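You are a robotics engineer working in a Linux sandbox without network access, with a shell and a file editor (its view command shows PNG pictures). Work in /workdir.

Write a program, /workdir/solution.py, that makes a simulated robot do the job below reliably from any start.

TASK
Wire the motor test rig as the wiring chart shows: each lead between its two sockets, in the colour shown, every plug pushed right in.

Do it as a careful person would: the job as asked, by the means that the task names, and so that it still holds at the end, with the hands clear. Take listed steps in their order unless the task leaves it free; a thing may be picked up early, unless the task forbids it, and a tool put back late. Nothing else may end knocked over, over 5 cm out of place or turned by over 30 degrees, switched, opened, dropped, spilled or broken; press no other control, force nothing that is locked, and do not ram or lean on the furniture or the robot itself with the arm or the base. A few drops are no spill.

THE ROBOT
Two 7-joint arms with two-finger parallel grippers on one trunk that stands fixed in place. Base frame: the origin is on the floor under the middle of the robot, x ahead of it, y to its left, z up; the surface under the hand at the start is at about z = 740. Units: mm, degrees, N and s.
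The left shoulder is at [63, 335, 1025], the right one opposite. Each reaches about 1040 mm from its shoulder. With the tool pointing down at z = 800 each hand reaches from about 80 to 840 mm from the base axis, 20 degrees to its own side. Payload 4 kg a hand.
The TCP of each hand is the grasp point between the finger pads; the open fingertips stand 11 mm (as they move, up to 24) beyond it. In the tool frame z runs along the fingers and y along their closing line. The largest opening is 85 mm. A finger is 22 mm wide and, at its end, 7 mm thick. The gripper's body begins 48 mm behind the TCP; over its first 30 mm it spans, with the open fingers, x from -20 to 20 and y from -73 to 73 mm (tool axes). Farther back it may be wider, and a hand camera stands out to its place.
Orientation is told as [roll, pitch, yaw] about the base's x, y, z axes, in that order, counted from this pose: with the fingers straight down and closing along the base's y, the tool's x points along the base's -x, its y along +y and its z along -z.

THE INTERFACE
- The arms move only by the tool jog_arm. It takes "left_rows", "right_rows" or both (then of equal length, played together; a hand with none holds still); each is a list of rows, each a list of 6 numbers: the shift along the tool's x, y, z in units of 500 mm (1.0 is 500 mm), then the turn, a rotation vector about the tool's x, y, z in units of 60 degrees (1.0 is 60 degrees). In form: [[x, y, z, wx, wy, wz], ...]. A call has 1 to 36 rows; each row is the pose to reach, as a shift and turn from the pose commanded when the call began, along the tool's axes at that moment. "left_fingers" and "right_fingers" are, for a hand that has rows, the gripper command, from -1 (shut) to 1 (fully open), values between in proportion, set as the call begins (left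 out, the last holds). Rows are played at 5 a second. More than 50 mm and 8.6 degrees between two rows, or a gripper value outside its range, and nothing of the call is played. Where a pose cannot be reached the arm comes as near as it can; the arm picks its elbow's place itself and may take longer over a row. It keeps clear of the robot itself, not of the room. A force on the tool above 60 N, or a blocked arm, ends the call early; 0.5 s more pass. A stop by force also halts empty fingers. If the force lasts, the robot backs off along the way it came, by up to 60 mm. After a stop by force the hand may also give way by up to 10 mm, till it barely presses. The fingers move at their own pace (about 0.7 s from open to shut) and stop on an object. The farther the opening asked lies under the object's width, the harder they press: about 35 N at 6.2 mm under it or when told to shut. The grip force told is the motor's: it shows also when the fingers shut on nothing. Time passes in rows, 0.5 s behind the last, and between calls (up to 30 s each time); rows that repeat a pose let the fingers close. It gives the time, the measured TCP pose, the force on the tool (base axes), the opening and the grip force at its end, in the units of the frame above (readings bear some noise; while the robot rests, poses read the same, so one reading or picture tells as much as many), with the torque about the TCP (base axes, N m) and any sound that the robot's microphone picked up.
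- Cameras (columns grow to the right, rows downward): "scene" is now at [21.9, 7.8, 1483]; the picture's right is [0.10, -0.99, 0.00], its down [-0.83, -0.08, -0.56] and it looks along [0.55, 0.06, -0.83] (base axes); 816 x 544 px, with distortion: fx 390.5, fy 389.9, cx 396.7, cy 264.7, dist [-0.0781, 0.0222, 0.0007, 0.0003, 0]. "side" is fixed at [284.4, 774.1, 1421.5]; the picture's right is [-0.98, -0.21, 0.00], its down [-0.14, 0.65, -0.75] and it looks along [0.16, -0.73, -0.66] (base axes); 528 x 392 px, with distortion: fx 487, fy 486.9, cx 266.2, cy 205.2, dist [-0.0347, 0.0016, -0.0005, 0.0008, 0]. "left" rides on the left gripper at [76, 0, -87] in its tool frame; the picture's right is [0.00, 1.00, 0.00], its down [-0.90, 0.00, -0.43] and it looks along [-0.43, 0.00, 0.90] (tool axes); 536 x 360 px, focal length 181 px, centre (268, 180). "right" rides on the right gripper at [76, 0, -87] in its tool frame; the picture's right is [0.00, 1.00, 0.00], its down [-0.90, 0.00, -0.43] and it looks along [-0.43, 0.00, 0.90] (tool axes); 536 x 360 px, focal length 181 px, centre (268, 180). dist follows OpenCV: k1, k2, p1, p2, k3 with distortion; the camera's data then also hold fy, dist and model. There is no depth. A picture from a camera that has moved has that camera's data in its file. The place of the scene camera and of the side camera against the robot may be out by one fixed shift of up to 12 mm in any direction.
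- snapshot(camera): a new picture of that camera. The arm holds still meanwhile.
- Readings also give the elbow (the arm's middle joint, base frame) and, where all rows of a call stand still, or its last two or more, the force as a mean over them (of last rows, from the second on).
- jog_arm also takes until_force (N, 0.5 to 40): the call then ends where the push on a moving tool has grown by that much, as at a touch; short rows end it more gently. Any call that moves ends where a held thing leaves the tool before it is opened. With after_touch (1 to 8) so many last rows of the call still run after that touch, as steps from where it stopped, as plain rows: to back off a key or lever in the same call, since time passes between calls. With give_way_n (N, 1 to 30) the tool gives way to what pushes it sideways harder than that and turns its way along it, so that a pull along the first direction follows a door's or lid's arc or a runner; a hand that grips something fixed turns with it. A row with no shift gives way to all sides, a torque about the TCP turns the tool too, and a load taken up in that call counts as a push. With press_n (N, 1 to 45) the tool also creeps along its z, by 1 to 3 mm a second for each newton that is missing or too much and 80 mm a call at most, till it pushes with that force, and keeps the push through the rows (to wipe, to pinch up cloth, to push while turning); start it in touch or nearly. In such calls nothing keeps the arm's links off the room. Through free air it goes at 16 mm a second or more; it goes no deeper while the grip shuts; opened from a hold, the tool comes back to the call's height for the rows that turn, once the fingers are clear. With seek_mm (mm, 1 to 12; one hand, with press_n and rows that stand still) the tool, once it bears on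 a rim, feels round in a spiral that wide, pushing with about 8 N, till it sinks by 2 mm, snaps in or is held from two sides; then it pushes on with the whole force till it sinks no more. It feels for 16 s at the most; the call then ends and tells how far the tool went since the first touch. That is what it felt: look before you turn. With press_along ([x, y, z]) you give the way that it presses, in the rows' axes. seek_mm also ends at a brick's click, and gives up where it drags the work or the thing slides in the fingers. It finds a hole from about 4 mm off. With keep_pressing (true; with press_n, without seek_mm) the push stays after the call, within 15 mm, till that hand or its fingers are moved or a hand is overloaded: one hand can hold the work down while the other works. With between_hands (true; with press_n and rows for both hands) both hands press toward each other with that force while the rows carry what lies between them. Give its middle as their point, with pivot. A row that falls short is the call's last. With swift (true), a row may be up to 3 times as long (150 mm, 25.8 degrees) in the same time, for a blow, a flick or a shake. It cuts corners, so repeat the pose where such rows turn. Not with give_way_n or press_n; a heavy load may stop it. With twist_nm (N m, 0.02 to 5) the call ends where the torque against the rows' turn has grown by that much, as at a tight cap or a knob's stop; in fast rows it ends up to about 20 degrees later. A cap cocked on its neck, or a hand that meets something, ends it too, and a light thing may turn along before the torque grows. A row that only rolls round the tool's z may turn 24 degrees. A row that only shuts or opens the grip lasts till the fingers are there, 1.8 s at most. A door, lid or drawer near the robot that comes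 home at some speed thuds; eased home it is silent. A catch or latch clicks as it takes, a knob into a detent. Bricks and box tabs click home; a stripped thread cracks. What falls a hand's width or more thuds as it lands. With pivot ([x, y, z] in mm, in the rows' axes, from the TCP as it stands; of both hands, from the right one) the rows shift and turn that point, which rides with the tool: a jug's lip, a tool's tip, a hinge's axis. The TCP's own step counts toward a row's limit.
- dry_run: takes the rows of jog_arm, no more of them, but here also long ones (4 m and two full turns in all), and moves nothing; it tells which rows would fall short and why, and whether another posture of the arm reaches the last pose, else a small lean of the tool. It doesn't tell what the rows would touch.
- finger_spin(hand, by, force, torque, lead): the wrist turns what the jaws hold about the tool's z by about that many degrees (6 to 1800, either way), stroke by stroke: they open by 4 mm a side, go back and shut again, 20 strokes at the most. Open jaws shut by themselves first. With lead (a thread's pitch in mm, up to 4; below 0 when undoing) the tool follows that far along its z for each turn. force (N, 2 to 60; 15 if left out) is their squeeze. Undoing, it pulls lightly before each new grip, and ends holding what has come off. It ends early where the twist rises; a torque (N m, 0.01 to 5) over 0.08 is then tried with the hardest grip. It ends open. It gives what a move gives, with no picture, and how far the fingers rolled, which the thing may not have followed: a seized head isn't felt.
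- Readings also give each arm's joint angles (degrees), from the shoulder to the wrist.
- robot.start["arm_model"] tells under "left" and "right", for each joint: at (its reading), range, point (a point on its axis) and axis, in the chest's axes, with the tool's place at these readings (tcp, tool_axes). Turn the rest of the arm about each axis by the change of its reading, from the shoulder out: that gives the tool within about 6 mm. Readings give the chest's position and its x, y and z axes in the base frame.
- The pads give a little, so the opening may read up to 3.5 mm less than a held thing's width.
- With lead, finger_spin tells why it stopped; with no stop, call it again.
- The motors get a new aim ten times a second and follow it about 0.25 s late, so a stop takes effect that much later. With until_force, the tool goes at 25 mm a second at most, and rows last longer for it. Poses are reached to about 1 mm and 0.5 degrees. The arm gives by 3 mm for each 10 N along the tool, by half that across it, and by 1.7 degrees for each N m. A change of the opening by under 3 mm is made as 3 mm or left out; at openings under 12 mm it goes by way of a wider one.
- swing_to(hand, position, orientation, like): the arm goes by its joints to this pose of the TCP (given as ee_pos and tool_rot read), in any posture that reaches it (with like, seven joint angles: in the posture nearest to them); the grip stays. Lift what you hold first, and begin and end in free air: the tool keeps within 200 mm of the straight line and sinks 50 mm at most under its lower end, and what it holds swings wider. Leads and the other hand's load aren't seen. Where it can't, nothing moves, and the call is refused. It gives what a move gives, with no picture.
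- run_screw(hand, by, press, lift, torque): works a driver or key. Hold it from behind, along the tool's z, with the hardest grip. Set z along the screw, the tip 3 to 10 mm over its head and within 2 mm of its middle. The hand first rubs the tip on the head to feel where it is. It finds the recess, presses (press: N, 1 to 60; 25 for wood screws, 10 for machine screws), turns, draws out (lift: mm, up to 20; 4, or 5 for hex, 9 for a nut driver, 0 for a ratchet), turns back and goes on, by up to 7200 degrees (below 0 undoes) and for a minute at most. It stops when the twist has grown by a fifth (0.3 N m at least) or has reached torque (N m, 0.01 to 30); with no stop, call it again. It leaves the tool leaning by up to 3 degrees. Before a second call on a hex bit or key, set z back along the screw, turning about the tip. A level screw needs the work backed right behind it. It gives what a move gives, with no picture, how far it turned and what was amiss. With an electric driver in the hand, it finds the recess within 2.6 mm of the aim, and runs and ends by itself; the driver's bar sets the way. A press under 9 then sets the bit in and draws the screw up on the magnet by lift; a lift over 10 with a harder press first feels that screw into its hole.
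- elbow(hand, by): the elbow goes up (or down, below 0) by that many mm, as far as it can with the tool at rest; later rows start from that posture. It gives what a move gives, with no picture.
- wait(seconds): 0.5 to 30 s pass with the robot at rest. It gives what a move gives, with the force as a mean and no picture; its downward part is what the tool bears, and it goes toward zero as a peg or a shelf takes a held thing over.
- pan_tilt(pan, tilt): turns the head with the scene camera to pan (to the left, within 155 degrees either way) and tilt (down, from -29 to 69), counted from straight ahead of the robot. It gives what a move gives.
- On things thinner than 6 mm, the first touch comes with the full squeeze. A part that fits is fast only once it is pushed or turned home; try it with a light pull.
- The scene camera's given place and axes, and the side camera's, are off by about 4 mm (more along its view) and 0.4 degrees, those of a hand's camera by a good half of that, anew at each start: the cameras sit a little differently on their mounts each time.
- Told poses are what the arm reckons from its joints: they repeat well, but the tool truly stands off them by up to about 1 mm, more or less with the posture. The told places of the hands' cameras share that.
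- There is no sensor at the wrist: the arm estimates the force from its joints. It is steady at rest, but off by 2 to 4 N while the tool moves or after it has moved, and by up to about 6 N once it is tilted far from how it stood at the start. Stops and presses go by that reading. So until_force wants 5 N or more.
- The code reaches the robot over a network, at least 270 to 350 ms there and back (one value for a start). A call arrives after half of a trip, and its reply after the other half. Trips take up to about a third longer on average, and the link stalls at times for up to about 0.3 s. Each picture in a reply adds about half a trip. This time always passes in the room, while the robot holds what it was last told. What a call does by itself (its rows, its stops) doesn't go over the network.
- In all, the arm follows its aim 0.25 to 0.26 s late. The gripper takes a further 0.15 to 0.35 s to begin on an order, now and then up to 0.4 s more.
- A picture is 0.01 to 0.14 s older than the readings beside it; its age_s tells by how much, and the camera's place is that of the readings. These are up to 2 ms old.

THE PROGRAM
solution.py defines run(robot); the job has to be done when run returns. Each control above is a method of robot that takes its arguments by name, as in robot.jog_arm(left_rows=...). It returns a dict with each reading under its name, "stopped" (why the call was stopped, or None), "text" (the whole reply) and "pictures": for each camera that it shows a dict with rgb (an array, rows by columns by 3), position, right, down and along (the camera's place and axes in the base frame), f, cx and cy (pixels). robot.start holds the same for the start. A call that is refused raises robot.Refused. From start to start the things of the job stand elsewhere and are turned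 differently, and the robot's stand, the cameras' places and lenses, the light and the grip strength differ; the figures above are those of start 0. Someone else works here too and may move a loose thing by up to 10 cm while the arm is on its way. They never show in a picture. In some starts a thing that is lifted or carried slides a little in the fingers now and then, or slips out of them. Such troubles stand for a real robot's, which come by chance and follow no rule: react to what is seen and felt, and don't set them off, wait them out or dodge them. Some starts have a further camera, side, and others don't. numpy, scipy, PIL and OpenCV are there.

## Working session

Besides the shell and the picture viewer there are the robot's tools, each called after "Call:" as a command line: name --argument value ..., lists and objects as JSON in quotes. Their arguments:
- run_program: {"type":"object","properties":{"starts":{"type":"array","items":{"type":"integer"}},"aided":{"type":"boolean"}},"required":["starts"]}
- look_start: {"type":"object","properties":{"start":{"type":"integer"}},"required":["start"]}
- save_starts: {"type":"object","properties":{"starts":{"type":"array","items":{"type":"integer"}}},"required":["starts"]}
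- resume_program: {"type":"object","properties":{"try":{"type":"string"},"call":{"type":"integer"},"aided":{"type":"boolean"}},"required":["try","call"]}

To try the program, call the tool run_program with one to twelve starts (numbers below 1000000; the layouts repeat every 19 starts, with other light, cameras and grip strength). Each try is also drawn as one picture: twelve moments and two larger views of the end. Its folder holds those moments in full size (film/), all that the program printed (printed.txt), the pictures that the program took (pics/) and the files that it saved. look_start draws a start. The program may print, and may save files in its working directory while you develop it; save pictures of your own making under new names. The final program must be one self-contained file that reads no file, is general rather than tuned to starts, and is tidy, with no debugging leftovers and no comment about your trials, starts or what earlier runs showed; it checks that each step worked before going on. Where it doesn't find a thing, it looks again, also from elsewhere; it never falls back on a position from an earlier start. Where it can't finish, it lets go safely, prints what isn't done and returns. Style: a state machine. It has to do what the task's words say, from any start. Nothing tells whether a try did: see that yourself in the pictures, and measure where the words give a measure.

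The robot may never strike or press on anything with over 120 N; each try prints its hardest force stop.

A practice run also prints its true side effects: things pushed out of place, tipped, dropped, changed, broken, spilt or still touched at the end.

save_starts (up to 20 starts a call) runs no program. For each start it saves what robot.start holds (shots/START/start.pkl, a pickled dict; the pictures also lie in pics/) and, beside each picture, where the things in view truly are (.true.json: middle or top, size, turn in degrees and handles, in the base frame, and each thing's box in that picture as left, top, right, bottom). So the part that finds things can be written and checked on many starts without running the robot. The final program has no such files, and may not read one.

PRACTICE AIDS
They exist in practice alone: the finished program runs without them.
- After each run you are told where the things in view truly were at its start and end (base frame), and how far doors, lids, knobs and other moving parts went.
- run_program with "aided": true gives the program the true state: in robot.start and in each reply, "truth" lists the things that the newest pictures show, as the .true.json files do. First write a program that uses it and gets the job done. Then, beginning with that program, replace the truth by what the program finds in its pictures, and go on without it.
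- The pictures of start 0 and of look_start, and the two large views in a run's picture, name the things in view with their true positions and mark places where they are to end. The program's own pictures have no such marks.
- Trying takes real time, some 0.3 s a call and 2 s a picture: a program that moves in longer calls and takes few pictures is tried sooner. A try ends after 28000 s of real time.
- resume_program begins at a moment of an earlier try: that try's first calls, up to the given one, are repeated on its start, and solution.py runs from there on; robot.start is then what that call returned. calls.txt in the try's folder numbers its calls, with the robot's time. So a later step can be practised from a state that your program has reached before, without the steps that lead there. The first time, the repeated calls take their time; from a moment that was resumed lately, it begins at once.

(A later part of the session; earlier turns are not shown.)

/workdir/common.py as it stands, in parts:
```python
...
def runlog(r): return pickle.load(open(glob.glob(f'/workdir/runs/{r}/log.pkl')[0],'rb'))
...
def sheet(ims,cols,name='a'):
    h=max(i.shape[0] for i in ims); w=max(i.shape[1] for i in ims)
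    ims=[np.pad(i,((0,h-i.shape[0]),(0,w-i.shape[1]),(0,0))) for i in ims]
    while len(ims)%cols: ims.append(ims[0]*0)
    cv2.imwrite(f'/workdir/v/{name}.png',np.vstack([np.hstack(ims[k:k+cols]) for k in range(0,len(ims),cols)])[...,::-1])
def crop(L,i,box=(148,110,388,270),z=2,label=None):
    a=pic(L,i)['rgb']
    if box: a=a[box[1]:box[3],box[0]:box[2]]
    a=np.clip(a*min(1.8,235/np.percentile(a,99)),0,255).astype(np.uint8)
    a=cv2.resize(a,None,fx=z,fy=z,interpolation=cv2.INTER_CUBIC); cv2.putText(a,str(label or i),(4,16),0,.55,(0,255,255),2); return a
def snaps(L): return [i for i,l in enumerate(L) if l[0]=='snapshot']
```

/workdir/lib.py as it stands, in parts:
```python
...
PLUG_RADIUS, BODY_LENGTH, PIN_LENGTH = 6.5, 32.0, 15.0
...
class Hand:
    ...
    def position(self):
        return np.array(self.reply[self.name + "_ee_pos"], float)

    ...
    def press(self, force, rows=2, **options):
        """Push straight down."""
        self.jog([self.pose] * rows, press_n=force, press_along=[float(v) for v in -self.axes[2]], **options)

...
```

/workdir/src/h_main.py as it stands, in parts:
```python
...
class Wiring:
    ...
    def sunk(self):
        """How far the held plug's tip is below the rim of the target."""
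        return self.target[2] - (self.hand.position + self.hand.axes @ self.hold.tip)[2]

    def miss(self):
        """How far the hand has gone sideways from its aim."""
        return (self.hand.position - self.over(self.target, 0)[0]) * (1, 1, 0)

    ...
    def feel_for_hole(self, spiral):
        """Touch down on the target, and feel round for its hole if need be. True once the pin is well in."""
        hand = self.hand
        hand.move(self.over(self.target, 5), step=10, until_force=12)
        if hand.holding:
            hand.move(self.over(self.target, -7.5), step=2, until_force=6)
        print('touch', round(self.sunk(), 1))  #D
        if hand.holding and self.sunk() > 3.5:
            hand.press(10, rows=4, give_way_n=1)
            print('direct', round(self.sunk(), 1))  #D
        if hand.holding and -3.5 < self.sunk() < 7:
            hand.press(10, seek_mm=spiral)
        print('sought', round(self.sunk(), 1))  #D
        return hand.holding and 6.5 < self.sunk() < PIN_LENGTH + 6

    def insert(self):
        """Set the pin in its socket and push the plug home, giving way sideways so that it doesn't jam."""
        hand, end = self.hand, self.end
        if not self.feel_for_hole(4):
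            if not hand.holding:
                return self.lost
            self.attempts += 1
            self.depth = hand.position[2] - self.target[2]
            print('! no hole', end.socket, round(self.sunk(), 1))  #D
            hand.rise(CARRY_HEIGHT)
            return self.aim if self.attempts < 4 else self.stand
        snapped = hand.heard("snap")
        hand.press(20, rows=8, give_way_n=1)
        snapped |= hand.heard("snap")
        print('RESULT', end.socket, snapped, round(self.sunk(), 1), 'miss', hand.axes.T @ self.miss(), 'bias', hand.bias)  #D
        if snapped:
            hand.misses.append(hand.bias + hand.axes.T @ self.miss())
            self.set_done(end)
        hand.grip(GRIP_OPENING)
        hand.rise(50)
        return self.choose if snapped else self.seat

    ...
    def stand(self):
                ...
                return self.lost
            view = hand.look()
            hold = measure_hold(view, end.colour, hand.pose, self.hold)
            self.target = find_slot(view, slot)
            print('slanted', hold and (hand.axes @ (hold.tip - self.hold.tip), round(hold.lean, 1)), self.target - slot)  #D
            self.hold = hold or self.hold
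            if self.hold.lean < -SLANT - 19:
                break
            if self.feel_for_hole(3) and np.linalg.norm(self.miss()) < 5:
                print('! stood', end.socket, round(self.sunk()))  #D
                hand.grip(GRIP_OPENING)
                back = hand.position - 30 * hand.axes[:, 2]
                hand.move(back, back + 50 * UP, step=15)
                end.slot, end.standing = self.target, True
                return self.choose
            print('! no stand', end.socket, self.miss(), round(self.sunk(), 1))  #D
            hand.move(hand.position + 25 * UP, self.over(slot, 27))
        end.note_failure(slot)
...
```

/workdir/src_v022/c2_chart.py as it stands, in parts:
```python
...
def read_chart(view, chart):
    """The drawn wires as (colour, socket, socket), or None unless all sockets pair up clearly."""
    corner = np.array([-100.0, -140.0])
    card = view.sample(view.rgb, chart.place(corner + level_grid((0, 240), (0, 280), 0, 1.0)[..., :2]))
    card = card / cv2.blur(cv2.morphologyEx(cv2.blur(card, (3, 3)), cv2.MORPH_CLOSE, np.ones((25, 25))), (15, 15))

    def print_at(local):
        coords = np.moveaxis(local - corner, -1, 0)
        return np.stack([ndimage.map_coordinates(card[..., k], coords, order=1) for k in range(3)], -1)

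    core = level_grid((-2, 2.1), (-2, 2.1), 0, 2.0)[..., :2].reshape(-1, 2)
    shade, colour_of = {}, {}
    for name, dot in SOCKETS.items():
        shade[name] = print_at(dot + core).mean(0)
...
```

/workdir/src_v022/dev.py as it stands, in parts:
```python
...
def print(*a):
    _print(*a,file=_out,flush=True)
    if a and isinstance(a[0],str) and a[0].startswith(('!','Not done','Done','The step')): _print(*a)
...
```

```bash
cd /workdir && cat common.py sh.py pv.py pseq.py src/dev.py; grep -n "^!" runs/028_*/log.txt | cut -c1-160
```

```text
import pickle, json, numpy as np, cv2
def load(i): return pickle.load(open(f'/workdir/shots/{i}/start.pkl','rb'))
def truth(i):
    out={}
    for c in ('scene','left','right','side'):
        try: t=json.load(open(f'/workdir/shots/{i}/pics/000_{c}.true.json'))['things']
        except Exception: continue
        for x in t: out[(x['name'],tuple(x['centre']))]=x
    return list(out.values())
def project(p,P):
    P=np.asarray(P,float); d=P-np.asarray(p['position'])
    z=d@np.asarray(p['along']); x=d@np.asarray(p['right'])/z; y=d@np.asarray(p['down'])/z
    if 'dist' in p:
        k1,k2,p1,p2,k3=p['dist']; r=x*x+y*y; g=1+k1*r+k2*r*r+k3*r**3
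        x,y=x*g+2*p1*x*y+p2*(r+2*x*x), y*g+p1*(r+2*y*y)+2*p2*x*y
    return np.stack([p['f']*x+p['cx'],p.get('fy',p['f'])*y+p['cy']],-1)
def warp(p,o,u,v,w,h):
    a,b=np.meshgrid(np.arange(w),np.arange(h))
    P=np.asarray(o)+a[...,None]*np.asarray(u)+b[...,None]*np.asarray(v)
    m=project(p,P).astype(np.float32)
    return cv2.remap(np.ascontiguousarray(p['rgb']),m[...,0],m[...,1],cv2.INTER_CUBIC)
import glob
def runlog(r): return pickle.load(open(glob.glob(f'/workdir/runs/{r}/log.pkl')[0],'rb'))
def pic(L,i): return list(L[i][2]['pictures'].values())[0]
def sheet(ims,cols,name='a'):
    h=max(i.shape[0] for i in ims); w=max(i.shape[1] for i in ims)
    ims=[np.pad(i,((0,h-i.shape[0]),(0,w-i.shape[1]),(0,0))) for i in ims]
    while len(ims)%cols: ims.append(ims[0]*0)
    cv2.imwrite(f'/workdir/v/{name}.png',np.vstack([np.hstack(ims[k:k+cols]) for k in range(0,len(ims),cols)])[...,::-1])
def crop(L,i,box=(148,110,388,270),z=2,label=None):
    a=pic(L,i)['rgb']
    if box: a=a[box[1]:box[3],box[0]:box[2]]
    a=np.clip(a*min(1.8,235/np.percentile(a,99)),0,255).astype(np.uint8)
    a=cv2.resize(a,None,fx=z,fy=z,interpolation=cv2.INTER_CUBIC); cv2.putText(a,str(label or i),(4,16),0,.55,(0,255,255),2); return a
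def snaps(L): return [i for i,l in enumerate(L) if l[0]=='snapshot']
import sys,re
from common import *
def show(run,a,b):
    L=runlog(run)
    for i in range(a,b+1):
        n,k,r=L[i]
        if n!='jog_arm': print(i,n); continue
        h='left' if 'left_rows' in k else 'right'
        x=[l for l in r['text'].split('\n') if not l.startswith(('left_','right_','chest','head','t:','left joints','right joints'))]
        print(i,len(k[h+'_rows']),r[h+'_ee_pos'],r[h+'_tool_rot'],'F',r[h+'_wrist_force'],'o',r[h+'_opening'],'J',[round(v) for v in r[h+'_joint angles']],{a[-7:]:round(b,1) for a,b in k.items() if 'rows' not in a and 'along' not in a} or '',re.sub(r'.*as the arm can: |\(1 is at the shoulder\)|\(the readings.*','',' | '.join(x))[:150])
if __name__=='__main__':
    a=sys.argv[1:]
    for j in range(0,len(a),3): print(a[j]); show(a[j],int(a[j+1]),int(a[j+2]))
import sys,glob,cv2,numpy as np
from common import sheet
ims=[]
for a in sys.argv[3:]:
    f=glob.glob(f'runs/{sys.argv[1]}/pics/{int(a):03d}_*.png')[0]; im=cv2.imread(f)[20:290,88:448,::-1]
    im=np.clip(im*min(1.8,235/np.percentile(im,99)),0,255).astype(np.uint8); im=cv2.resize(im,None,fx=5/6,fy=5/6,interpolation=cv2.INTER_AREA); cv2.putText(im,a,(4,16),0,.55,(0,255,255),2); ims.append(im)
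sheet(ims,int(sys.argv[2]))
import sys,glob,json,numpy as np
run=sys.argv[1]; out=[]
for f in sorted(glob.glob(f'runs/{run}/pics/*.json')):
    n=f.split('/')[-1][:-5]
    if n.startswith('000') or (len(sys.argv)>2 and sys.argv[2] not in n): continue
    p=json.load(open(f)); out.append('%s:%d,%d,%d'%(n[:3]+n[4],*p['position']))
print(' '.join(out))


_out=open('log.txt','w')
_print=print
def print(*a):
    _print(*a,file=_out,flush=True)
    if a and isinstance(a[0],str) and a[0].startswith(('!','Not done','Done','The step')): _print(*a)
class _Rec:
    def __init__(s,robot):
        s._r=robot; s.start=robot.start; s.Refused=robot.Refused; s.log=[('start',{},robot.start)]
    def __getattr__(s,n):
        f=getattr(s._r,n)
        def g(**k):
            r=f(**k); s.log.append((n,k,r))
            if n=='jog_arm':
                h='left' if 'left_rows' in k else 'right'
                x=[l for l in r['text'].split('\n') if not l.startswith(('left_','right_','chest','head','t:','left joints','right joints'))]
                print('  #%d'%(len(s.log)-1),r['t'],h[0],r[h+'_ee_pos'],r[h+'_tool_rot'],'F',r[h+'_wrist_force'],'o',r[h+'_opening'],'j7',round(r[h+'_joint angles'][6]),{a[-7:]:round(b,2) for a,b in k.items() if 'rows' not in a and 'along' not in a} or '',' | '.join(l.replace('the left tool ','').replace('the right tool ','').replace(' hand)',')').replace('since the first touch','').replace('stopped in ','')[:60] for l in x))
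                if 'pop' in r['text']: print('! POP',len(s.log)-1)
            else: print('  #%d'%(len(s.log)-1),n,*k.values())
            return r
        return g
_run=run
def run(robot):
    import pickle
    np.set_printoptions(suppress=True,precision=2,linewidth=200)
    r=_Rec(robot)
    try: _run(r)
    finally: pickle.dump(r.log,open('log.pkl','wb'))
runs/028_start224/log.txt:63:! haul BATTERY + None
runs/028_start224/log.txt:82:! stood IN 15
runs/028_start224/log.txt:276:! BATTERY + slanted
runs/028_start224/log.txt:299:! stood BATTERY + 16
runs/028_start224/log.txt:341:! top BATTERY + True 0.5
runs/028_start224/log.txt:379:! top IN True 0.6
runs/028_start229/log.txt:328:! V+ endwise
runs/028_start229/log.txt:537:! V+ slanted
runs/028_start229/log.txt:560:! stood V+ 8
runs/028_start229/log.txt:574:! bad grip V+ 0.0
runs/028_start229/log.txt:588:! bad grip V+ 0.0
runs/028_start229/log.txt:637:! haul V+ None
runs/028_start229/log.txt:655:! stood OUT 15
runs/028_start229/log.txt:670:! V+ slanted
runs/028_start229/log.txt:695:! stood V+ 16
runs/028_start23/log.txt:49:! no hole MOTOR 1 + -10.3
runs/028_start233/log.txt:119:! top MOTOR 1 - True 0.2
runs/028_start233/log.txt:425:! no hole B- 5.5
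runs/028_start233/log.txt:440:! no hole B- -3.8
runs/028_start233/log.txt:457:! no hole B- 2.1
```

```bash
cd /workdir && sed -n 395,416p runs/028_start233/log.txt | cut -c1-200; python -c "
from common import *
L=runlog('028_start233')
ids=[i for i in snaps(L) if 203<=i<=233]
print(ids)
sheet([crop(L,i) for i in ids],3)
"; cat src/d2_held.py
```

```text
sought 8.5
  #201 405.6 r [413.4, 41.5, 810.4] [0.9, 0.2, -59.6] F [-1.7, -3.0, 20.8] o 12.7 j7 59 {'press_n': 20, 'e_way_n': 1} heard: snap
RESULT MOTOR 2 + True 15.3 miss [ 0.23 -0.2  -0.  ] bias [-0.57  0.11  0.  ]
  #202 407.6 r [413.3, 41.5, 810.4] [0.9, 0.2, -59.6] F [-1.3, -1.5, 1.1] o 26.5 j7 59 {'fingers': -0.36} 
  #203 409.2 r [411.4, 39.5, 849.1] [0.3, -0.2, -59.6] F [-1.0, -0.8, -0.7] o 26.5 j7 60  
===== choose MOTOR 2 +
===== find B-
  #204 411.9 r [504.0, -83.4, 839.2] [-0.2, 0.1, -60.0] F [-1.2, -0.8, 1.1] o 26.5 j7 77 {'fingers': -0.36} 
  #205 snapshot right
plug [496.85 -69.3  758.15] [0.57 0.69 0.  ] 0.84 cord 205.0
===== pick B-
  #206 415.1 r [497.6, -69.0, 822.6] [0.2, 0.1, -105.0] F [-0.9, -0.7, 0.1] o 26.5 j7 38  
  #207 417.0 r [496.1, -69.7, 794.7] [0.2, 0.1, -104.9] F [-0.7, 0.6, 1.1] o 26.5 j7 37  
  #208 418.6 r [496.2, -69.6, 794.8] [0.2, 0.1, -104.9] F [-0.7, 0.6, 1.1] o 12.7 j7 37 {'fingers': -1.0} 
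===== carry B-
  #209 422.2 r [471.9, 3.7, 870.2] [-0.1, 0.0, -58.8] F [-1.2, -0.8, -0.7] o 12.7 j7 70  
===== aim B-
  #210 snapshot right
rings 5 [ 0.01 -0.28 -0.   -0.04]
aim (array([12.32,  1.35,  3.5 ]), 15.8)
  #211 425.2 r [468.2, 5.4, 840.5] [0.1, -15.4, -59.0] F [-2.2, -1.2, 0.1] o 12.7 j7 57 {'l_force': 12} 
  #212 snapshot right
[205, 210, 212, 217, 219, 223, 225, 230, 232]
class Hold:
    """How a plug sits between the pads, in the tool's frame: the foot of its body, and its lean about y."""

    def __init__(self, foot, lean):
        self.foot, self.lean = np.array(foot, float), float(lean)
        self.across, _, along = turn((0, 1, 0), lean).T
        self.axis = -along
        self.tip = self.foot - PIN_LENGTH * self.axis
        self.slanted = lean < -40   # so far that the camera sees the other side of the body

    def slid(self, across, sideways, along, lean):
        """The hold after a turn about the middle of the pads and a shift."""
        turned = Hold(self.foot, self.lean + lean)
        shift = across * turned.across + [0, sideways, 0] - along * turned.axis
        return Hold(self.foot + GRIP_HEIGHT * (self.axis - turned.axis) + shift, turned.lean)

    def rim(self, view, pose, length, angles):
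        """Pixels of the body's rim, this far above its foot; angle 0 is the side that shows."""
        angles = np.radians(angles + 180 * self.slanted)[:, None]
        ring = PLUG_RADIUS * (np.cos(angles) * self.across + np.sin(angles) * [0, 1, 0])
        return view.project(pose[0] + (self.foot + length * self.axis + ring) @ pose[1].T)


def see_body_ends(view, colour, pose, hold):
    """How far the held plug's foot and top show from where the hold puts them: (column, two rows), or None."""
    def at(image, pixels):
        return ndimage.map_coordinates(image, [pixels[..., 1], pixels[..., 0]], order=1, mode="nearest")

    tones = np.sqrt(cv2.GaussianBlur(view.rgb, (0, 0), 0.5) / view.white)
    match = view.likeness(colour)
    columns, rows = np.arange(-4, 4.1, 0.25), np.arange(-26, 26.1, 0.25)
    shifts = np.stack(np.meshgrid(columns, rows, indexing="ij"), -1)[:, :, None]

    def edge(length, angles, full):
        pixels = hold.rim(view, pose, length, angles)
        tangent = unit(hold.rim(view, pose, length, angles + 1) - pixels)
        normal = tangent[:, ::-1] * [1, -1]
        step = [at(tones[..., k], pixels + shifts + normal) - at(tones[..., k], pixels + shifts - normal)
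                for k in range(3)]
        strength = np.linalg.norm(step, axis=0)
        return (strength / (strength + full)).mean(-1)

    def beside(image, length, angles, upward):
        """The image's mean along an arc of the rim, so many pixels toward the plug's top."""
        pixels = hold.rim(view, pose, length, angles) + (0, -upward if hold.slanted else upward)
        return at(image, pixels + shifts).mean(-1)

    near = np.linspace(-70, 70, 11)
    arc = near[3:-3]
    foot, top = edge(0, near, 0.3), edge(BODY_LENGTH, near + 180, 0.1) + edge(BODY_LENGTH, near, 0.1)
    if hold.slanted:    # the body lies in the fingers' shade, against the bright rack
        foot *= ramp(beside(tones.mean(2), 0, arc, -3) - beside(tones.mean(2), 0, arc, 3), -0.05, 0.25)
        top *= 0.2 + 0.5 * beside(match, BODY_LENGTH, arc + 180, -4)
    else:
        foot *= 0.3 + beside(match, 0, arc, 3) - 0.7 * beside(match, 0, arc, -3)
        top *= 0.2 + 0.5 * beside(match, BODY_LENGTH - 5, arc, 0)
    top -= 0.3 * beside(match, BODY_LENGTH, arc + 180, 3)
    total = foot[:, :, None] + top[:, None, :] - 0.008 * np.abs(rows[:, None] - rows) - 0.004 * np.abs(rows[:, None])
    i, j, k = np.unravel_index(np.argmax(total), total.shape)
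    return np.array([columns[i], rows[j], rows[k]]) if foot[i, j] > 0.2 else None


def measure_hold(view, colour, pose, hold, depth=None):
    """The hold as the picture shows it, or None. `depth`, if felt, is how far the tip lies below the TCP."""
    def marks(hold):
        foot = hold.rim(view, pose, 0, np.array([-35.0, 35.0])).mean(0)
        return np.r_[foot, hold.rim(view, pose, BODY_LENGTH, np.array([0.0, 180.0]))[:, 1].mean()]

    def misfit(change, slack):
        new = hold.slid(*change)
        felt = 0.0 if depth is None else (pose[1][2] @ new.tip + depth) / 0.7
        return np.r_[(marks(new) - seen) / blur, felt, change / slack]

    shifts = see_body_ends(view, colour, pose, hold)
    if shifts is None:
        return None
    seen = marks(hold) + shifts
    blur = np.array([0.6, 0.6, 100.0 if abs(shifts[2]) > 10 else 0.6 if hold.slanted else 4.0])
    still, slid = (least_squares(misfit, np.zeros(4), args=(np.array(slack),))
                   for slack in ((1.5, 3.0, 0.5, 1.0), (1.0, 3.0, 3.0, 15.0)))
    return hold.slid(*(still.x if still.cost < slid.cost + 4 else slid.x))
```

View /workdir/v/a.png

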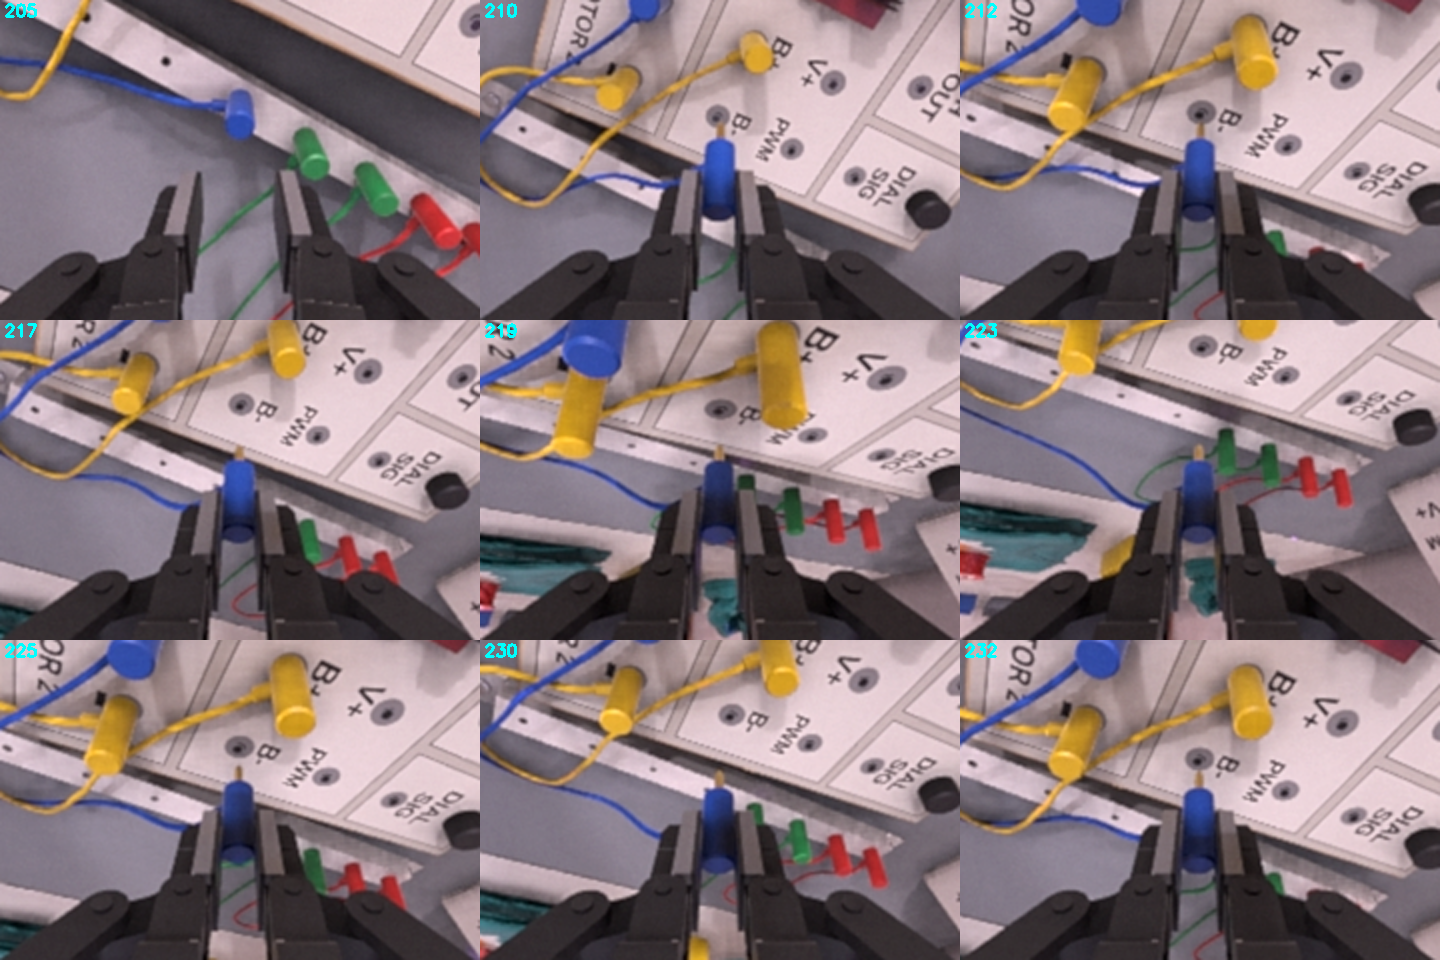

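```bash
cd /workdir && sed -n 535,600p runs/028_start229/log.txt | cut -c1-230; grep -h "^! stood\|^! no stand" runs/0[12][0-9]_*/log.txt runs/0[12][0-9]_*/printed.txt 2>/dev/null | awk '{print $2, $NF}' | sort | uniq -c
```

```text
===== pick_loose V+
grip V+ slanted 3 yaw -29 pitch -30 opening 26 crowd 0 plug [ 706. -405.  749.] -29 0
! V+ slanted
  #280 531.5 r [754.9, -444.5, 843.8] [-0.2, -0.2, -89.9] F [1.7, 1.4, 1.9] o 26.2 j7 96 {'fingers': -0.36} 
  #281 snapshot right
  #282 535.7 r [693.6, -397.4, 843.7] [0.1, -30.1, -29.3] F [-0.5, 1.1, 1.9] o 26.2 j7 109 {'fingers': -0.39} 
  #283 539.2 r [693.5, -398.8, 783.6] [0.1, -30.1, -28.8] F [0.2, 0.9, -0.1] o 26.2 j7 101 {'l_force': 10} 
  #284 541.8 r [693.8, -397.8, 765.9] [0.1, -30.1, -28.8] F [0.6, -0.2, 3.3] o 26.2 j7 99 {'l_force': 6} 
down [0.19 0.39 0.07] False
  #285 543.3 r [693.5, -398.1, 765.9] [0.1, -30.1, -28.8] F [0.5, -0.3, 2.9] o 26.2 j7 99  
  #286 545.0 r [693.5, -398.1, 766.3] [0.1, -30.1, -28.8] F [-0.3, 0.2, 3.2] o 13.3 j7 99 {'fingers': -1.0} 
  #287 548.2 r [693.4, -397.7, 795.2] [0.1, -30.1, -28.8] F [0.4, 1.0, -0.6] o 13.3 j7 103 {'l_force': 8} 
  #288 550.4 r [693.3, -398.1, 868.6] [0.1, -30.0, -28.8] F [0.8, 0.4, -0.6] o 12.9 j7 112  
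===== stand V+
stand [ 766.39 -270.15  757.77] -130 0 [-17.55  -0.    30.13] -60
  #289 555.8 r [752.7, -289.0, 868.9] [2.8, 55.6, -122.6] F [1.8, 0.6, 2.8] o 12.9 j7 100  
  #290 557.7 r [755.1, -283.0, 829.8] [0.6, 59.7, -129.6] F [1.5, 0.7, 2.0] o 12.9 j7 106  
  #291 snapshot right
slanted (array([-4.8 , -7.55, -4.71]), -70.4) [ 0.69 -0.86  0.  ]
  #292 560.2 r [755.2, -283.8, 810.8] [-0.5, 70.4, -130.4] F [1.3, 1.9, 3.2] o 12.9 j7 118 {'l_force': 12} 
  #293 562.9 r [754.5, -283.2, 797.7] [-0.5, 70.4, -130.4] F [1.8, 3.0, 1.5] o 12.9 j7 118 {'l_force': 6} 
touch 7.7
  #294 564.5 r [754.5, -283.5, 796.8] [0.0, 71.0, -129.8] F [-0.8, 2.8, 8.6] o 12.9 j7 119 {'press_n': 10, 'e_way_n': 1} 
direct 8.4
sought 8.4
! stood V+ 8
  #295 566.3 r [754.4, -283.5, 796.9] [0.1, 71.0, -129.7] F [0.9, 3.9, 0.9] o 27.0 j7 119 {'fingers': -0.36} 
  #296 568.8 r [735.6, -304.7, 850.6] [0.1, 71.0, -130.2] F [0.1, 1.4, 2.3] o 27.0 j7 115  
===== choose V+
===== find V+
  #297 572.7 r [717.9, -347.5, 844.4] [-0.4, -0.1, -90.0] F [0.9, -0.2, 1.7] o 27.0 j7 86 {'fingers': -0.36} 
  #298 snapshot right
  #299 576.4 r [777.3, -279.4, 838.6] [0.0, -3.3, -40.0] F [1.5, -0.3, 0.2] o 27.0 j7 130 {'fingers': -0.36} 
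  #300 snapshot right
plug [ 772.03 -266.35  757.77] [ 4.94  4.66 -0.  ] 0.35 cord 260.0
===== pick V+
  #301 578.4 r [771.1, -265.3, 822.1] [0.1, -5.9, -44.9] F [-0.1, 1.2, 2.5] o 27.0 j7 121  
  #302 580.2 r [770.8, -265.9, 794.5] [0.1, -5.9, -44.9] F [0.4, 0.8, 0.8] o 27.0 j7 121  
  #303 581.8 r [771.1, -265.5, 794.5] [-0.1, -6.1, -44.9] F [-0.3, 1.3, 1.5] o 0.0 j7 120 {'fingers': -1.0} 
! bad grip V+ 0.0
  #304 583.2 r [771.0, -265.5, 794.3] [-0.1, -6.1, -44.9] F [1.1, 0.8, 0.0] o 27.0 j7 120 {'fingers': -0.36} 
  #305 584.8 r [770.9, -265.5, 839.4] [-0.1, -6.1, -44.9] F [-1.1, -0.4, 1.4] o 27.0 j7 122  
===== choose V+
===== find V+
  #306 587.9 r [721.9, -342.3, 843.9] [-0.2, 0.3, -90.1] F [-0.7, 0.0, 0.8] o 27.0 j7 86 {'fingers': -0.36} 
  #307 snapshot right
  #308 592.5 r [784.8, -271.2, 838.2] [-0.1, -5.9, -20.0] F [-0.2, 1.0, 0.6] o 27.0 j7 148 {'fingers': -0.36} 
  #309 snapshot right
plug [ 770.67 -270.62  757.77] [-1.35 -4.27  0.  ] 0.61 cord 245.0
===== pick V+
  #310 594.4 r [770.2, -270.4, 823.1] [-0.1, -3.5, -20.1] F [1.0, 0.4, -0.6] o 27.0 j7 147  
  #311 596.2 r [770.1, -270.1, 794.1] [0.2, -2.9, -20.1] F [-1.2, 0.8, -0.2] o 27.0 j7 147  
  #312 597.9 r [770.2, -270.0, 794.2] [0.2, -2.9, -20.1] F [-0.4, 0.2, -0.1] o 0.0 j7 147 {'fingers': -1.0} 
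! bad grip V+ 0.0
  #313 599.5 r [770.2, -270.0, 794.2] [0.2, -2.9, -20.1] F [-0.3, 0.3, -0.1] o 27.0 j7 147 {'fingers': -0.36} 
  #314 601.1 r [770.0, -269.8, 838.8] [0.2, -2.9, -20.1] F [1.9, 1.6, 0.7] o 27.0 j7 148  
===== choose V+
===== search V+
search V+
  #315 604.8 r [651.6, -481.9, 844.3] [-0.2, -0.2, -89.7] F [1.2, 0.8, 0.9] o 27.0 j7 98 {'fingers': -0.36} 
  #316 snapshot right
  #317 607.4 r [706.5, -436.2, 844.2] [-0.2, -0.1, -90.2] F [0.1, 0.1, -0.1] o 27.0 j7 94 {'fingers': -0.36} 
  #318 snapshot right
  #319 609.9 r [748.0, -479.8, 843.3] [0.1, 0.4, -90.1] F [-1.2, 1.8, 1.9] o 27.0 j7 100 {'fingers': -0.36} 
  #320 snapshot right
examine [ 706.01 -405.    749.03] -0.0 (array([ 689.51, -414.  ,  749.03]), -180, 0)
      2 no -17.0
      2 no -20.5
      2 no -58.2
      2 no -60.6
      2 no -75.1
      2 no -80.9
      2 no -83.1
      2 no -9.3
      2 no -96.5
      2 no 10.4
      2 no 15.6
      2 no 5.6
      2 no 5.7
      4 stood 11
      2 stood 11.5
      6 stood 12
      2 stood 12.5
      2 stood 12.8
      2 stood 12.9
     16 stood 13
      2 stood 13.0
      2 stood 13.3
      4 stood 13.6
     14 stood 14
      2 stood 14.1
      6 stood 14.2
      2 stood 14.4
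      2 stood 14.7
      8 stood 14.8
      2 stood 14.9
     32 stood 15
      2 stood 15.0
      4 stood 15.1
      8 stood 15.2
      2 stood 15.3
      2 stood 15.4
      2 stood 15.5
      2 stood 15.6
      2 stood 15.8
      2 stood 15.9
     14 stood 16
      2 stood 16.1
      2 stood 16.2
      2 stood 16.3
      2 stood 16.6
      2 stood 16.9
      4 stood 17
      4 stood 17.2
      2 stood 17.4
      2 stood 23.7
      2 stood 8
      2 stood 9
```

```bash
cd /workdir && python -c "
from common import *
L=runlog('028_start229')
sheet([crop(L,i) for i in (291,298,300,307,309)]+[crop(L,298,box=(28,20,508,340),z=1)],3)
"; cat src/d_plugs.py
```

```text
# --------------------------------------------------------------------------------------- the plugs

def outline(view, foot, axis, grow):
    """Points round a plug's body as the view sees it, `grow` outside its edge.

    `foot` is the middle of the body's end at the pin and `axis` points from there to its top.
    """
    foot = np.asarray(foot, float)[..., None, :]
    axis = np.asarray(axis, float)[..., None, :]
    sight = unit(foot + axis * BODY_LENGTH / 2 - view.position)
    side = unit(np.cross(sight, axis) + 1e-9)
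    ahead = np.cross(axis, side)
    lengthwise = np.cross(side, sight)
    towards_top = np.sign((lengthwise * axis).sum(-1, keepdims=True) + 1e-9)
    facing = np.sign((ahead * lengthwise).sum(-1, keepdims=True) + 1e-9) * towards_top
    arc = np.radians(np.linspace(-75, 75, 7))[:, None]
    rim = PLUG_RADIUS * (np.sin(arc) * side + np.cos(arc) * ahead * facing)
    rim = rim + grow * (np.sin(arc) * side + np.cos(arc) * lengthwise * towards_top)
    flank = foot + axis * np.linspace(2, BODY_LENGTH - 2, 6)[:, None]
    edge = (PLUG_RADIUS + grow) * side
    return np.concatenate([foot - rim, foot + axis * BODY_LENGTH + rim, flank + edge, flank - edge], -2)


def body_score(view, image, foot, axis=UP, band=1.5):
    """How well a plug's body in this pose matches a map of its colour, up to 1."""
    inside = view.sample(image, outline(view, foot, axis, -band))
    core = view.sample(image, outline(view, foot, axis, -4.5))
    outside = view.sample(image, outline(view, foot, axis, band))
    return 0.6 * inside.mean(-1) + 0.4 * core.mean(-1) - outside.mean(-1)


def fit_standing(views, colour, guess, reach=4.0):
    """The foot of the upright plug near the guess, and its score."""
    best = np.array(guess, float)
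    for span, step in ((reach, 1.0), (1.0, 0.2)):
        feet = best + level_grid((-span, span + 0.01), (-span, span + 0.01), 0, step).reshape(-1, 3)
        score = np.mean([body_score(view, view.likeness(colour), feet) for view in views], 0)
        weight = np.clip(score - score.max() + 0.02, 0, None)
        best = feet[np.argmax(score)] if step == 1.0 else weight @ feet / weight.sum()
    return best, float(score.max())


def find_rack(view, board, side):
    """Find the row of plugs on one side of the board: its slots, and each pair's colour and score."""
    step = 2.5
    x, y = board.origin[:2]
    grid = level_grid((x - 270, x + 290), sorted((y + side * 125, y + side * 290)), board.table + RACK_HEIGHT, step)
    maps = np.array([body_score(view, view.likeness(colour), grid, band=2.5) for colour in COLOURS])
    best = (-np.inf,)
    for yaw in np.arange(-15, 15.1, 0.5):
        offsets = np.arange(RACK_SLOTS)[:, None] * RACK_PITCH * heading(yaw)
        slots = np.array([ndimage.shift(maps, np.r_[0, -np.round(o[:2] / step)], order=0) for o in offsets])
        pairs = (slots[::2] + slots[1::2]) / 2
        total = pairs.max(1).sum(0)
        i, j = np.unravel_index(np.argmax(total), total.shape)
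        if total[i, j] > best[0]:
            best = (total[i, j], grid[i, j] + offsets, pairs[:, :, i, j])
    colours = [COLOURS[k] for k in best[2].argmax(1)]
    fits = [fit_standing([view], colours[k // 2], slot) for k, slot in enumerate(best[1])]
    feet, scores = np.array([f[0] for f in fits]), np.array([f[1] for f in fits])
    index = np.arange(RACK_SLOTS)
    line = np.polyfit(index, feet, 1, w=np.clip(scores - 0.25, 0.01, None))
    return line[1] + index[:, None] * line[0], colours, scores


def find_slot(view, guess):
    """The middle of the rack's hole near the guess; the guess itself if no hole shows."""
    places = guess + level_grid((-4, 4.1), (-4, 4.1), 0, 0.25).reshape(-1, 3)
    spokes = heading(np.arange(0, 360, 30.0))
    hole, around = (view.sample(view.grey, places[:, None] + radius * spokes) for radius in (1.5, 3.5))
    score = 1 - hole.mean(1) / (np.percentile(around, 25, axis=1) + 1)
    weight = np.clip(score - score.max() + 0.05, 0, None)
    return weight @ places / weight.sum() if score.max() > 0.3 else guess


def cord_bearing(view, colour, foot):
    """The way the cord leaves an upright plug, or None if it doesn't show."""
    angles = np.arange(0.0, 360.0, 5.0)
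    rays = foot + CORD_HEIGHT * UP + heading(angles)[:, None] * np.arange(9.0, 24.0, 2.0)[:, None]
    aside = 4.5 * heading(angles + 90)[:, None]
    image = view.likeness(colour)
    ridge = view.sample(image, rays) - np.maximum(view.sample(image, rays + aside), view.sample(image, rays - aside))
    score = np.clip(ridge, 0, None).mean(1)
    return float(angles[np.argmax(score)]) if score.max() > 0.25 else None
```

View /workdir/v/a.png

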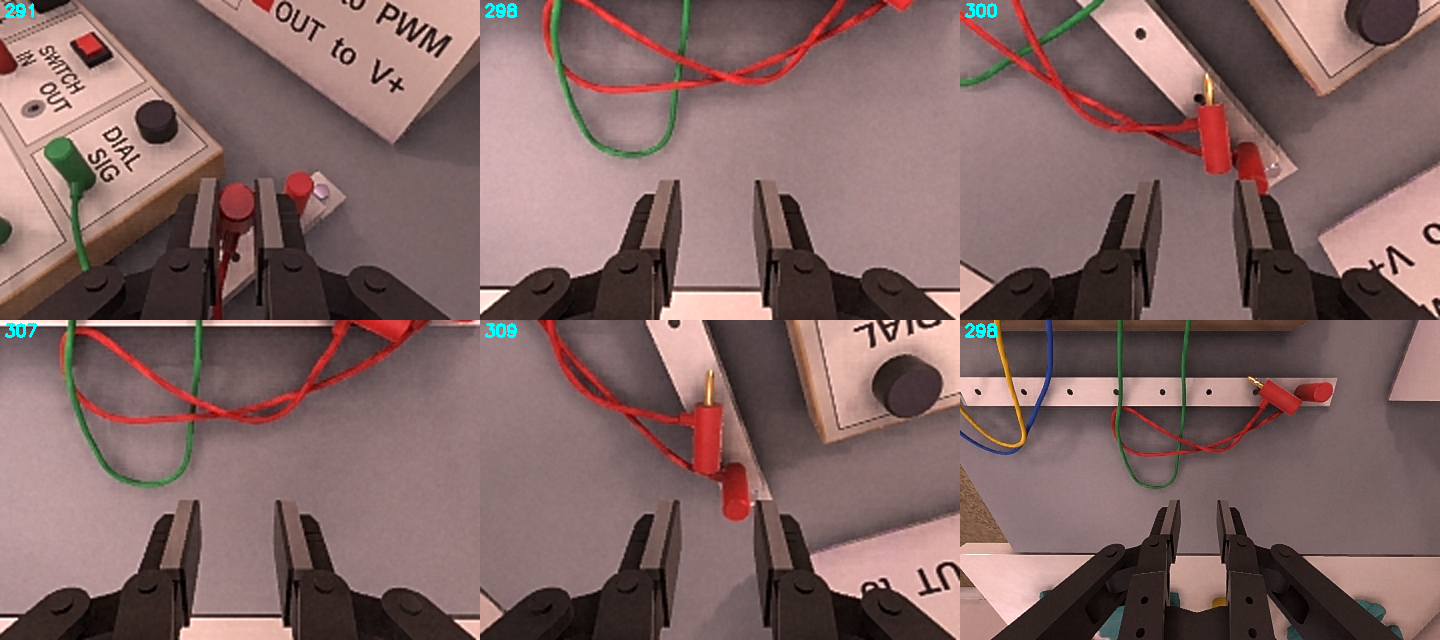

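```bash
cd /workdir && for f in $(grep -l "^! stood .* \(9\|11\|11.5\|23.7\)$" runs/0[12][0-9]_*/log.txt); do echo $f; grep -A22 "^! stood .* \(9\|11\|11.5\|23.7\)$" $f | grep -v "^  #\|=====" | head -6 | cut -c1-160; done
```

```text
runs/015_start3/log.txt
! stood GND [-1.22 -3.84 -0.  ] 23.7
plug [583.92 229.64 758.38] [-0.48 -0.38  0.  ] 0.27 cord 75.0
search GND
rings 0 [0. 0. 0. 0.]
stands GND []
fits [(array([520.15, 211.43, 764.41]), -60, 0.76), (array([422.51, 213.11, 740.31]), -50, 0.73), (array([552.81, 210.7 , 785.61]), -73, 0.72), (array([522.68, 
runs/017_start2/log.txt
! stood MOTOR 1 - [-0.46 -0.06 -0.  ] 11.5
plug [552.52  79.71 758.26] [-4.87 -0.85  0.  ] 0.39 cord 220.0
search MOTOR 1 -
examine [530.13 217.04 747.22] 0.0 (array([528.63, 208.04, 747.22]), 0, 0)
runs/018_start16/log.txt
! stood MOTOR 2 + 9
searched [-10.  -12.    0.    1.5] 5 0
rings 5 [ 2.33  4.31 -0.   -1.46]
top touch [ 0.04 -0.48 -3.97]
! top MOTOR 2 - False -4.0
runs/018_start4/log.txt
! stood V+ 11
plug [ 670.11 -167.16  757.72] [-4.05  2.98  0.  ] 0.17 cord 100.0
search V+
examine [ 597.19 -319.51  746.14] -0.0 (array([ 580.69, -328.51,  746.14]), -180, 0)
runs/018_start8/log.txt
! stood MOTOR 2 - 11
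plug [374.21 -70.63 757.5 ] [-0.19 -1.08  0.  ] 0.53 cord 345.0
rings 9 [-0.01 -0.16  0.    0.01]
aim (array([-1.01, -0.2 , -0.05]), -0.2)
```

```bash
cd /workdir && cat t9.py; python t9.py 028 >/dev/null
```

```text
import glob,json,cv2,numpy as np,sys
from common import sheet
from lib import *
ims=[]
order={'left':['yellow','blue','black','red'],'right':['yellow','blue','green','red']}
runs=sorted(sum((glob.glob(f'runs/{p}*') for p in sys.argv[1:]),[]))
for r in runs:
  for hand in order:
    fs=[f for f in sorted(glob.glob(r+f'/pics/*_{hand}.png')) if '/000_' not in f][5:]
    J=[json.load(open(f[:-4]+'.json')) for f in fs]; P=[j['position'] for j in J]
    k=[i for i in range(len(fs)-2) if P[i+1][2]-P[i+2][2]>25 and np.hypot(P[i+1][0]-P[i+2][0],P[i+1][1]-P[i+2][1])<15]
    if len(k)!=8: continue
    for nth,i in enumerate(k):
        rgb=cv2.imread(fs[i])[...,::-1].astype(np.float32); white=np.percentile(rgb.reshape(-1,3),97,axis=0)
        v=View(dict(J[i],rgb=rgb),white=white); col=order[hand][nth//2]
        m=cv2.morphologyEx(v.likeness(col),cv2.MORPH_OPEN,np.ones((7,7)))[140:190,250:286]
        if m.max()<0.3: continue
        y,x=ndimage.center_of_mass(m); y+=140; x+=250
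        if nth<2: continue
        f=np.max([v.likeness(c) for c in order[hand][:nth//2] if c!='black'],0)>0.5
        if col=='red' and hand=='left':
            g=cv2.GaussianBlur(v.grey,(0,0),.6); f|=(cv2.morphologyEx(g,cv2.MORPH_CLOSE,np.ones((7,7)))-g>0.35*cv2.morphologyEx(g,cv2.MORPH_CLOSE,np.ones((7,7))))&(v.likeness('black')>.5)&(np.arange(360)[:,None]<185)&(v.likeness('red')<.1)
        f=cv2.morphologyEx(f.astype(np.uint8),cv2.MORPH_OPEN,np.ones((2,2)))>0
        d=ndimage.distance_transform_edt(~f)[int(y),int(x)]
        im=rgb[105:225,193:343]
        im=np.clip(im*min(1.8,235/np.percentile(im,99)),0,255).astype(np.uint8); im=cv2.resize(im,None,fx=4/3,fy=4/3,interpolation=cv2.INTER_CUBIC)
        n=int(r.split('start')[1]); cv2.putText(im,f'{n%19}/{n} {hand[0]}{nth} {d:.0f}',(4,16),0,.5,(255,0,255),2)
        if not(hand=='left' and nth in(2,3) and r[5:8]<'024'): ims.append((d,hand[0]+str(nth),im))
ims.sort(key=lambda x:x[0])
for key in sorted({i[1] for i in ims}): print(key,[round(i[0]) for i in ims if i[1]==key][:10])
sheet([i[2] for i in ims[:18]],6)
```

View /workdir/v/a.png

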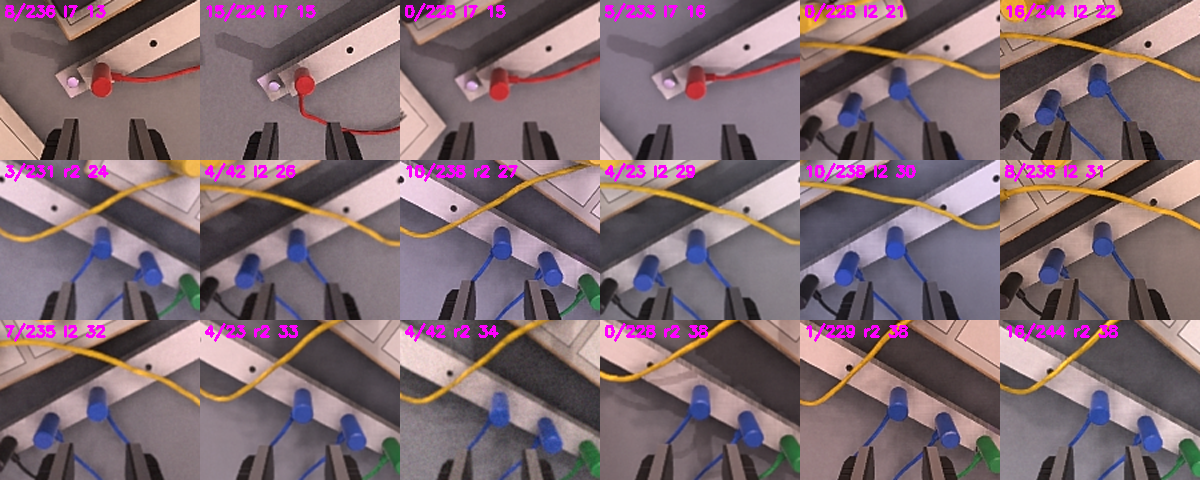

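```bash
cd /workdir && python - <<'E'
import re
p='src/c2_chart.py'; s=open(p).read()
old="""    card = card / cv2.blur(cv2.morphologyEx(cv2.blur(card, (3, 3)), cv2.MORPH_CLOSE, np.ones((25, 25))), (15, 15))
"""
new="""    paper = cv2.blur(cv2.morphologyEx(cv2.blur(card, (3, 3)), cv2.MORPH_CLOSE, np.ones((25, 25))), (15, 15))
    card = card / np.maximum(paper, 1)
"""
assert old in s; open(p,'w').write(s.replace(old,new))
p='src/h_main.py'; s=open(p).read()
old="""            print('direct', round(self.sunk(), 1))  #D
        if hand.holding and -3.5 < self.sunk() < 7:
            hand.press(10, seek_mm=spiral)
        print('sought', round(self.sunk(), 1))  #D
        return hand.holding and 6.5 < self.sunk() < PIN_LENGTH + 6
"""
new="""            print('direct', round(self.sunk(), 1))  #D
        self.depth = hand.position[2] - self.target[2]
        if hand.holding and -3.5 < self.sunk() < 7:
            hand.press(10, seek_mm=spiral)
            print('sought', round(self.sunk(), 1))  #D
            if hand.holding and 3 < self.sunk() < 7:
                hand.press(10, rows=6, give_way_n=1)
                print('! pressed on', round(self.sunk(), 1))  #D
        return hand.holding and 6.5 < self.sunk() < PIN_LENGTH + 6
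"""
assert old in s; s=s.replace(old,new)
old="""            self.depth = hand.position[2] - self.target[2]
            print('! no hole'"""
new="""            print('! no hole'"""
assert old in s; s=s.replace(old,new)
old="""            if self.feel_for_hole(3) and np.linalg.norm(self.miss()) < 5:
"""
new="""            if self.feel_for_hole(3) and self.sunk() > 10.5 and np.linalg.norm(self.miss()) < 5:
"""
assert old in s; s=s.replace(old,new)
open(p,'w').write(s)
E
grep -n "depth" src/h_main.py; sed -n 1,99p src/b_view.py | head -60; cat src/drop.py src/short.py src/x2.py
```

```text
72:        self.target = self.depth = None             # the hole, and how far the tip was felt to be below the TCP
354:        self.depth, self.attempts = None, 0
375:            hold = measure_hold(view, self.end.colour, hand.pose, self.hold, self.depth)
377:            self.hold, self.depth = hold or self.hold, None
393:        self.depth = hand.position[2] - self.target[2]
# ---------------------------------------------------------------------------------------- pictures

class View:
    """A picture with its camera. `mount` corrects the camera's told place (shift, turn; own axes)."""

    def __init__(self, picture, mount=np.zeros(6), white=None):
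        self.picture = picture
        self.rgb = np.asarray(picture["rgb"], np.float32)
        self.white = white
        self._maps = {}
        self.set_mount(mount)

    def set_mount(self, mount):
        told = np.stack([self.picture[k] for k in ("right", "down", "along")], 1)
        self.position = np.asarray(self.picture["position"], float) + told @ mount[:3]
        self.axes = told @ Rotation.from_rotvec(mount[3:], degrees=True).as_matrix()

    def project(self, points):
        p = self.picture
        d = (np.asarray(points, float) - self.position) @ self.axes
        depth = np.maximum(d[..., 2], 1e-3)
        x, y = np.clip(d[..., 0] / depth, -3, 3), np.clip(d[..., 1] / depth, -3, 3)
        if p.get("dist") is not None:
            k1, k2, p1, p2, k3 = p["dist"]
            r = x * x + y * y
            gain = 1 + k1 * r + k2 * r ** 2 + k3 * r ** 3
            x, y = (x * gain + 2 * p1 * x * y + p2 * (r + 2 * x * x),
                    y * gain + p1 * (r + 2 * y * y) + 2 * p2 * x * y)
        return np.stack([p["f"] * x + p["cx"], p.get("fy", p["f"]) * y + p["cy"]], -1)

    def sees(self, points, margin=2):
        uv = self.project(points)
        size = np.array(self.rgb.shape[1::-1])
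        return np.all((uv >= margin) & (uv < size - margin - 1), -1)

    def shows(self, points):
        """Whether a hand camera sees the points past its nearly shut fingers."""
        u, v = np.moveaxis(self.project(points) - (self.picture["cx"], self.picture["cy"]), -1, 0)
        return self.sees(points, 12) & ((v < 8) | (np.abs(u) > 45 + 1.45 * v))

    def sample(self, image, points):
        """The image's values at these places; 0 outside the picture."""
        uv = self.project(points)
        coords = [uv[..., 1], uv[..., 0]]
        if image.ndim == 2:
            return ndimage.map_coordinates(image, coords, order=1)
        return np.stack([ndimage.map_coordinates(image[..., k], coords, order=1) for k in range(3)], -1)

    @property
    def grey(self):
        if "grey" not in self._maps:
            self._maps["grey"] = self.rgb.mean(2)
        return self._maps["grey"]

    def likeness(self, colour):
        if colour not in self._maps:
            smooth = cv2.GaussianBlur(self.rgb, (0, 0), 0.6)
            self._maps[colour] = likeness(smooth / self.white, colour).astype(np.float32)
        return self._maps[colour]

# dev only: let go of some plugs on the way, to practise the recovery
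_W2=Wiring
class Wiring(_W2):
    drops=None
    def carry(self):
        hand,end=self.hand,self.end
        if self.drops is None:
            self.rng=np.random.default_rng(int(abs(sum(self.robot.start['left_joint angles']))*10)+SEED)
            lying=any(not e.standing for e in self.ends if e is not end) or end.tries>1
            self.drops=[] if lying else list(self.rng.choice(8,2,replace=False))
        k=self.ends.index(end)
        if k in self.drops:
            self.drops.remove(k)
            place,axes=self.over(self.board.socket(end.socket),CARRY_HEIGHT)
            f=self.rng.uniform(0.05,1); top=np.r_[hand.position[:2],place[2]]
            sw=Rotation.from_matrix(hand.axes.T@axes).as_rotvec(degrees=True)
            hand.move(hand.position+25*UP,top,(top+f*(place-top),hand.axes@turn(sw,f)),step=20)
            print('DROP',end.socket,round(f,2))
            return self.lost
        return super().carry()
SEED=1
# dev only: begin with the side that has a lying plug, and stop when its lead is in
_Wiring=Wiring
class Wiring(_Wiring):
    def study_chart(self):
        n=super().study_chart()
        self.unsurveyed.reverse()
        self.unsurveyed=self.unsurveyed[:1]
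        return n
# dev only: go on from the state of 023_start23
def run(robot):
    w=Wiring(robot); w.board=Board(601,14,774.26,-0.6); w.chart=Chart(825,176.4,740,-7.5); w.hand=h=w.hands[0]
    h.mount=np.array([0.78,-1.33,2.26,-0.02,0.13,0.29]); h.white=np.array([210.69,195.77,196.31])
    w.racks[h]=np.linspace([474.97,181.42,758.26],[755.23,180.35,758.26],8); w.unsurveyed=[]
    w.wires=[('black','GND','BATTERY -'),('red','IN','BATTERY +'),('blue','MOTOR 1 -','A-'),('yellow','MOTOR 1 +','A+')]
    w.ends=w.match_leads(w.racks[h],['yellow','blue','black','red'],np.arange(8)>=0)
    for e in w.ends[:3]: e.done=True
    for e in w.ends[:4]: e.standing=False
    e=w.ends[3]; e.laid=True; e.lies_at=np.array([531,281,746.9])
    for e in w.ends[4:]: e.tries=MAX_TRIES
    w.study_chart=w.choose
    w.run()
```

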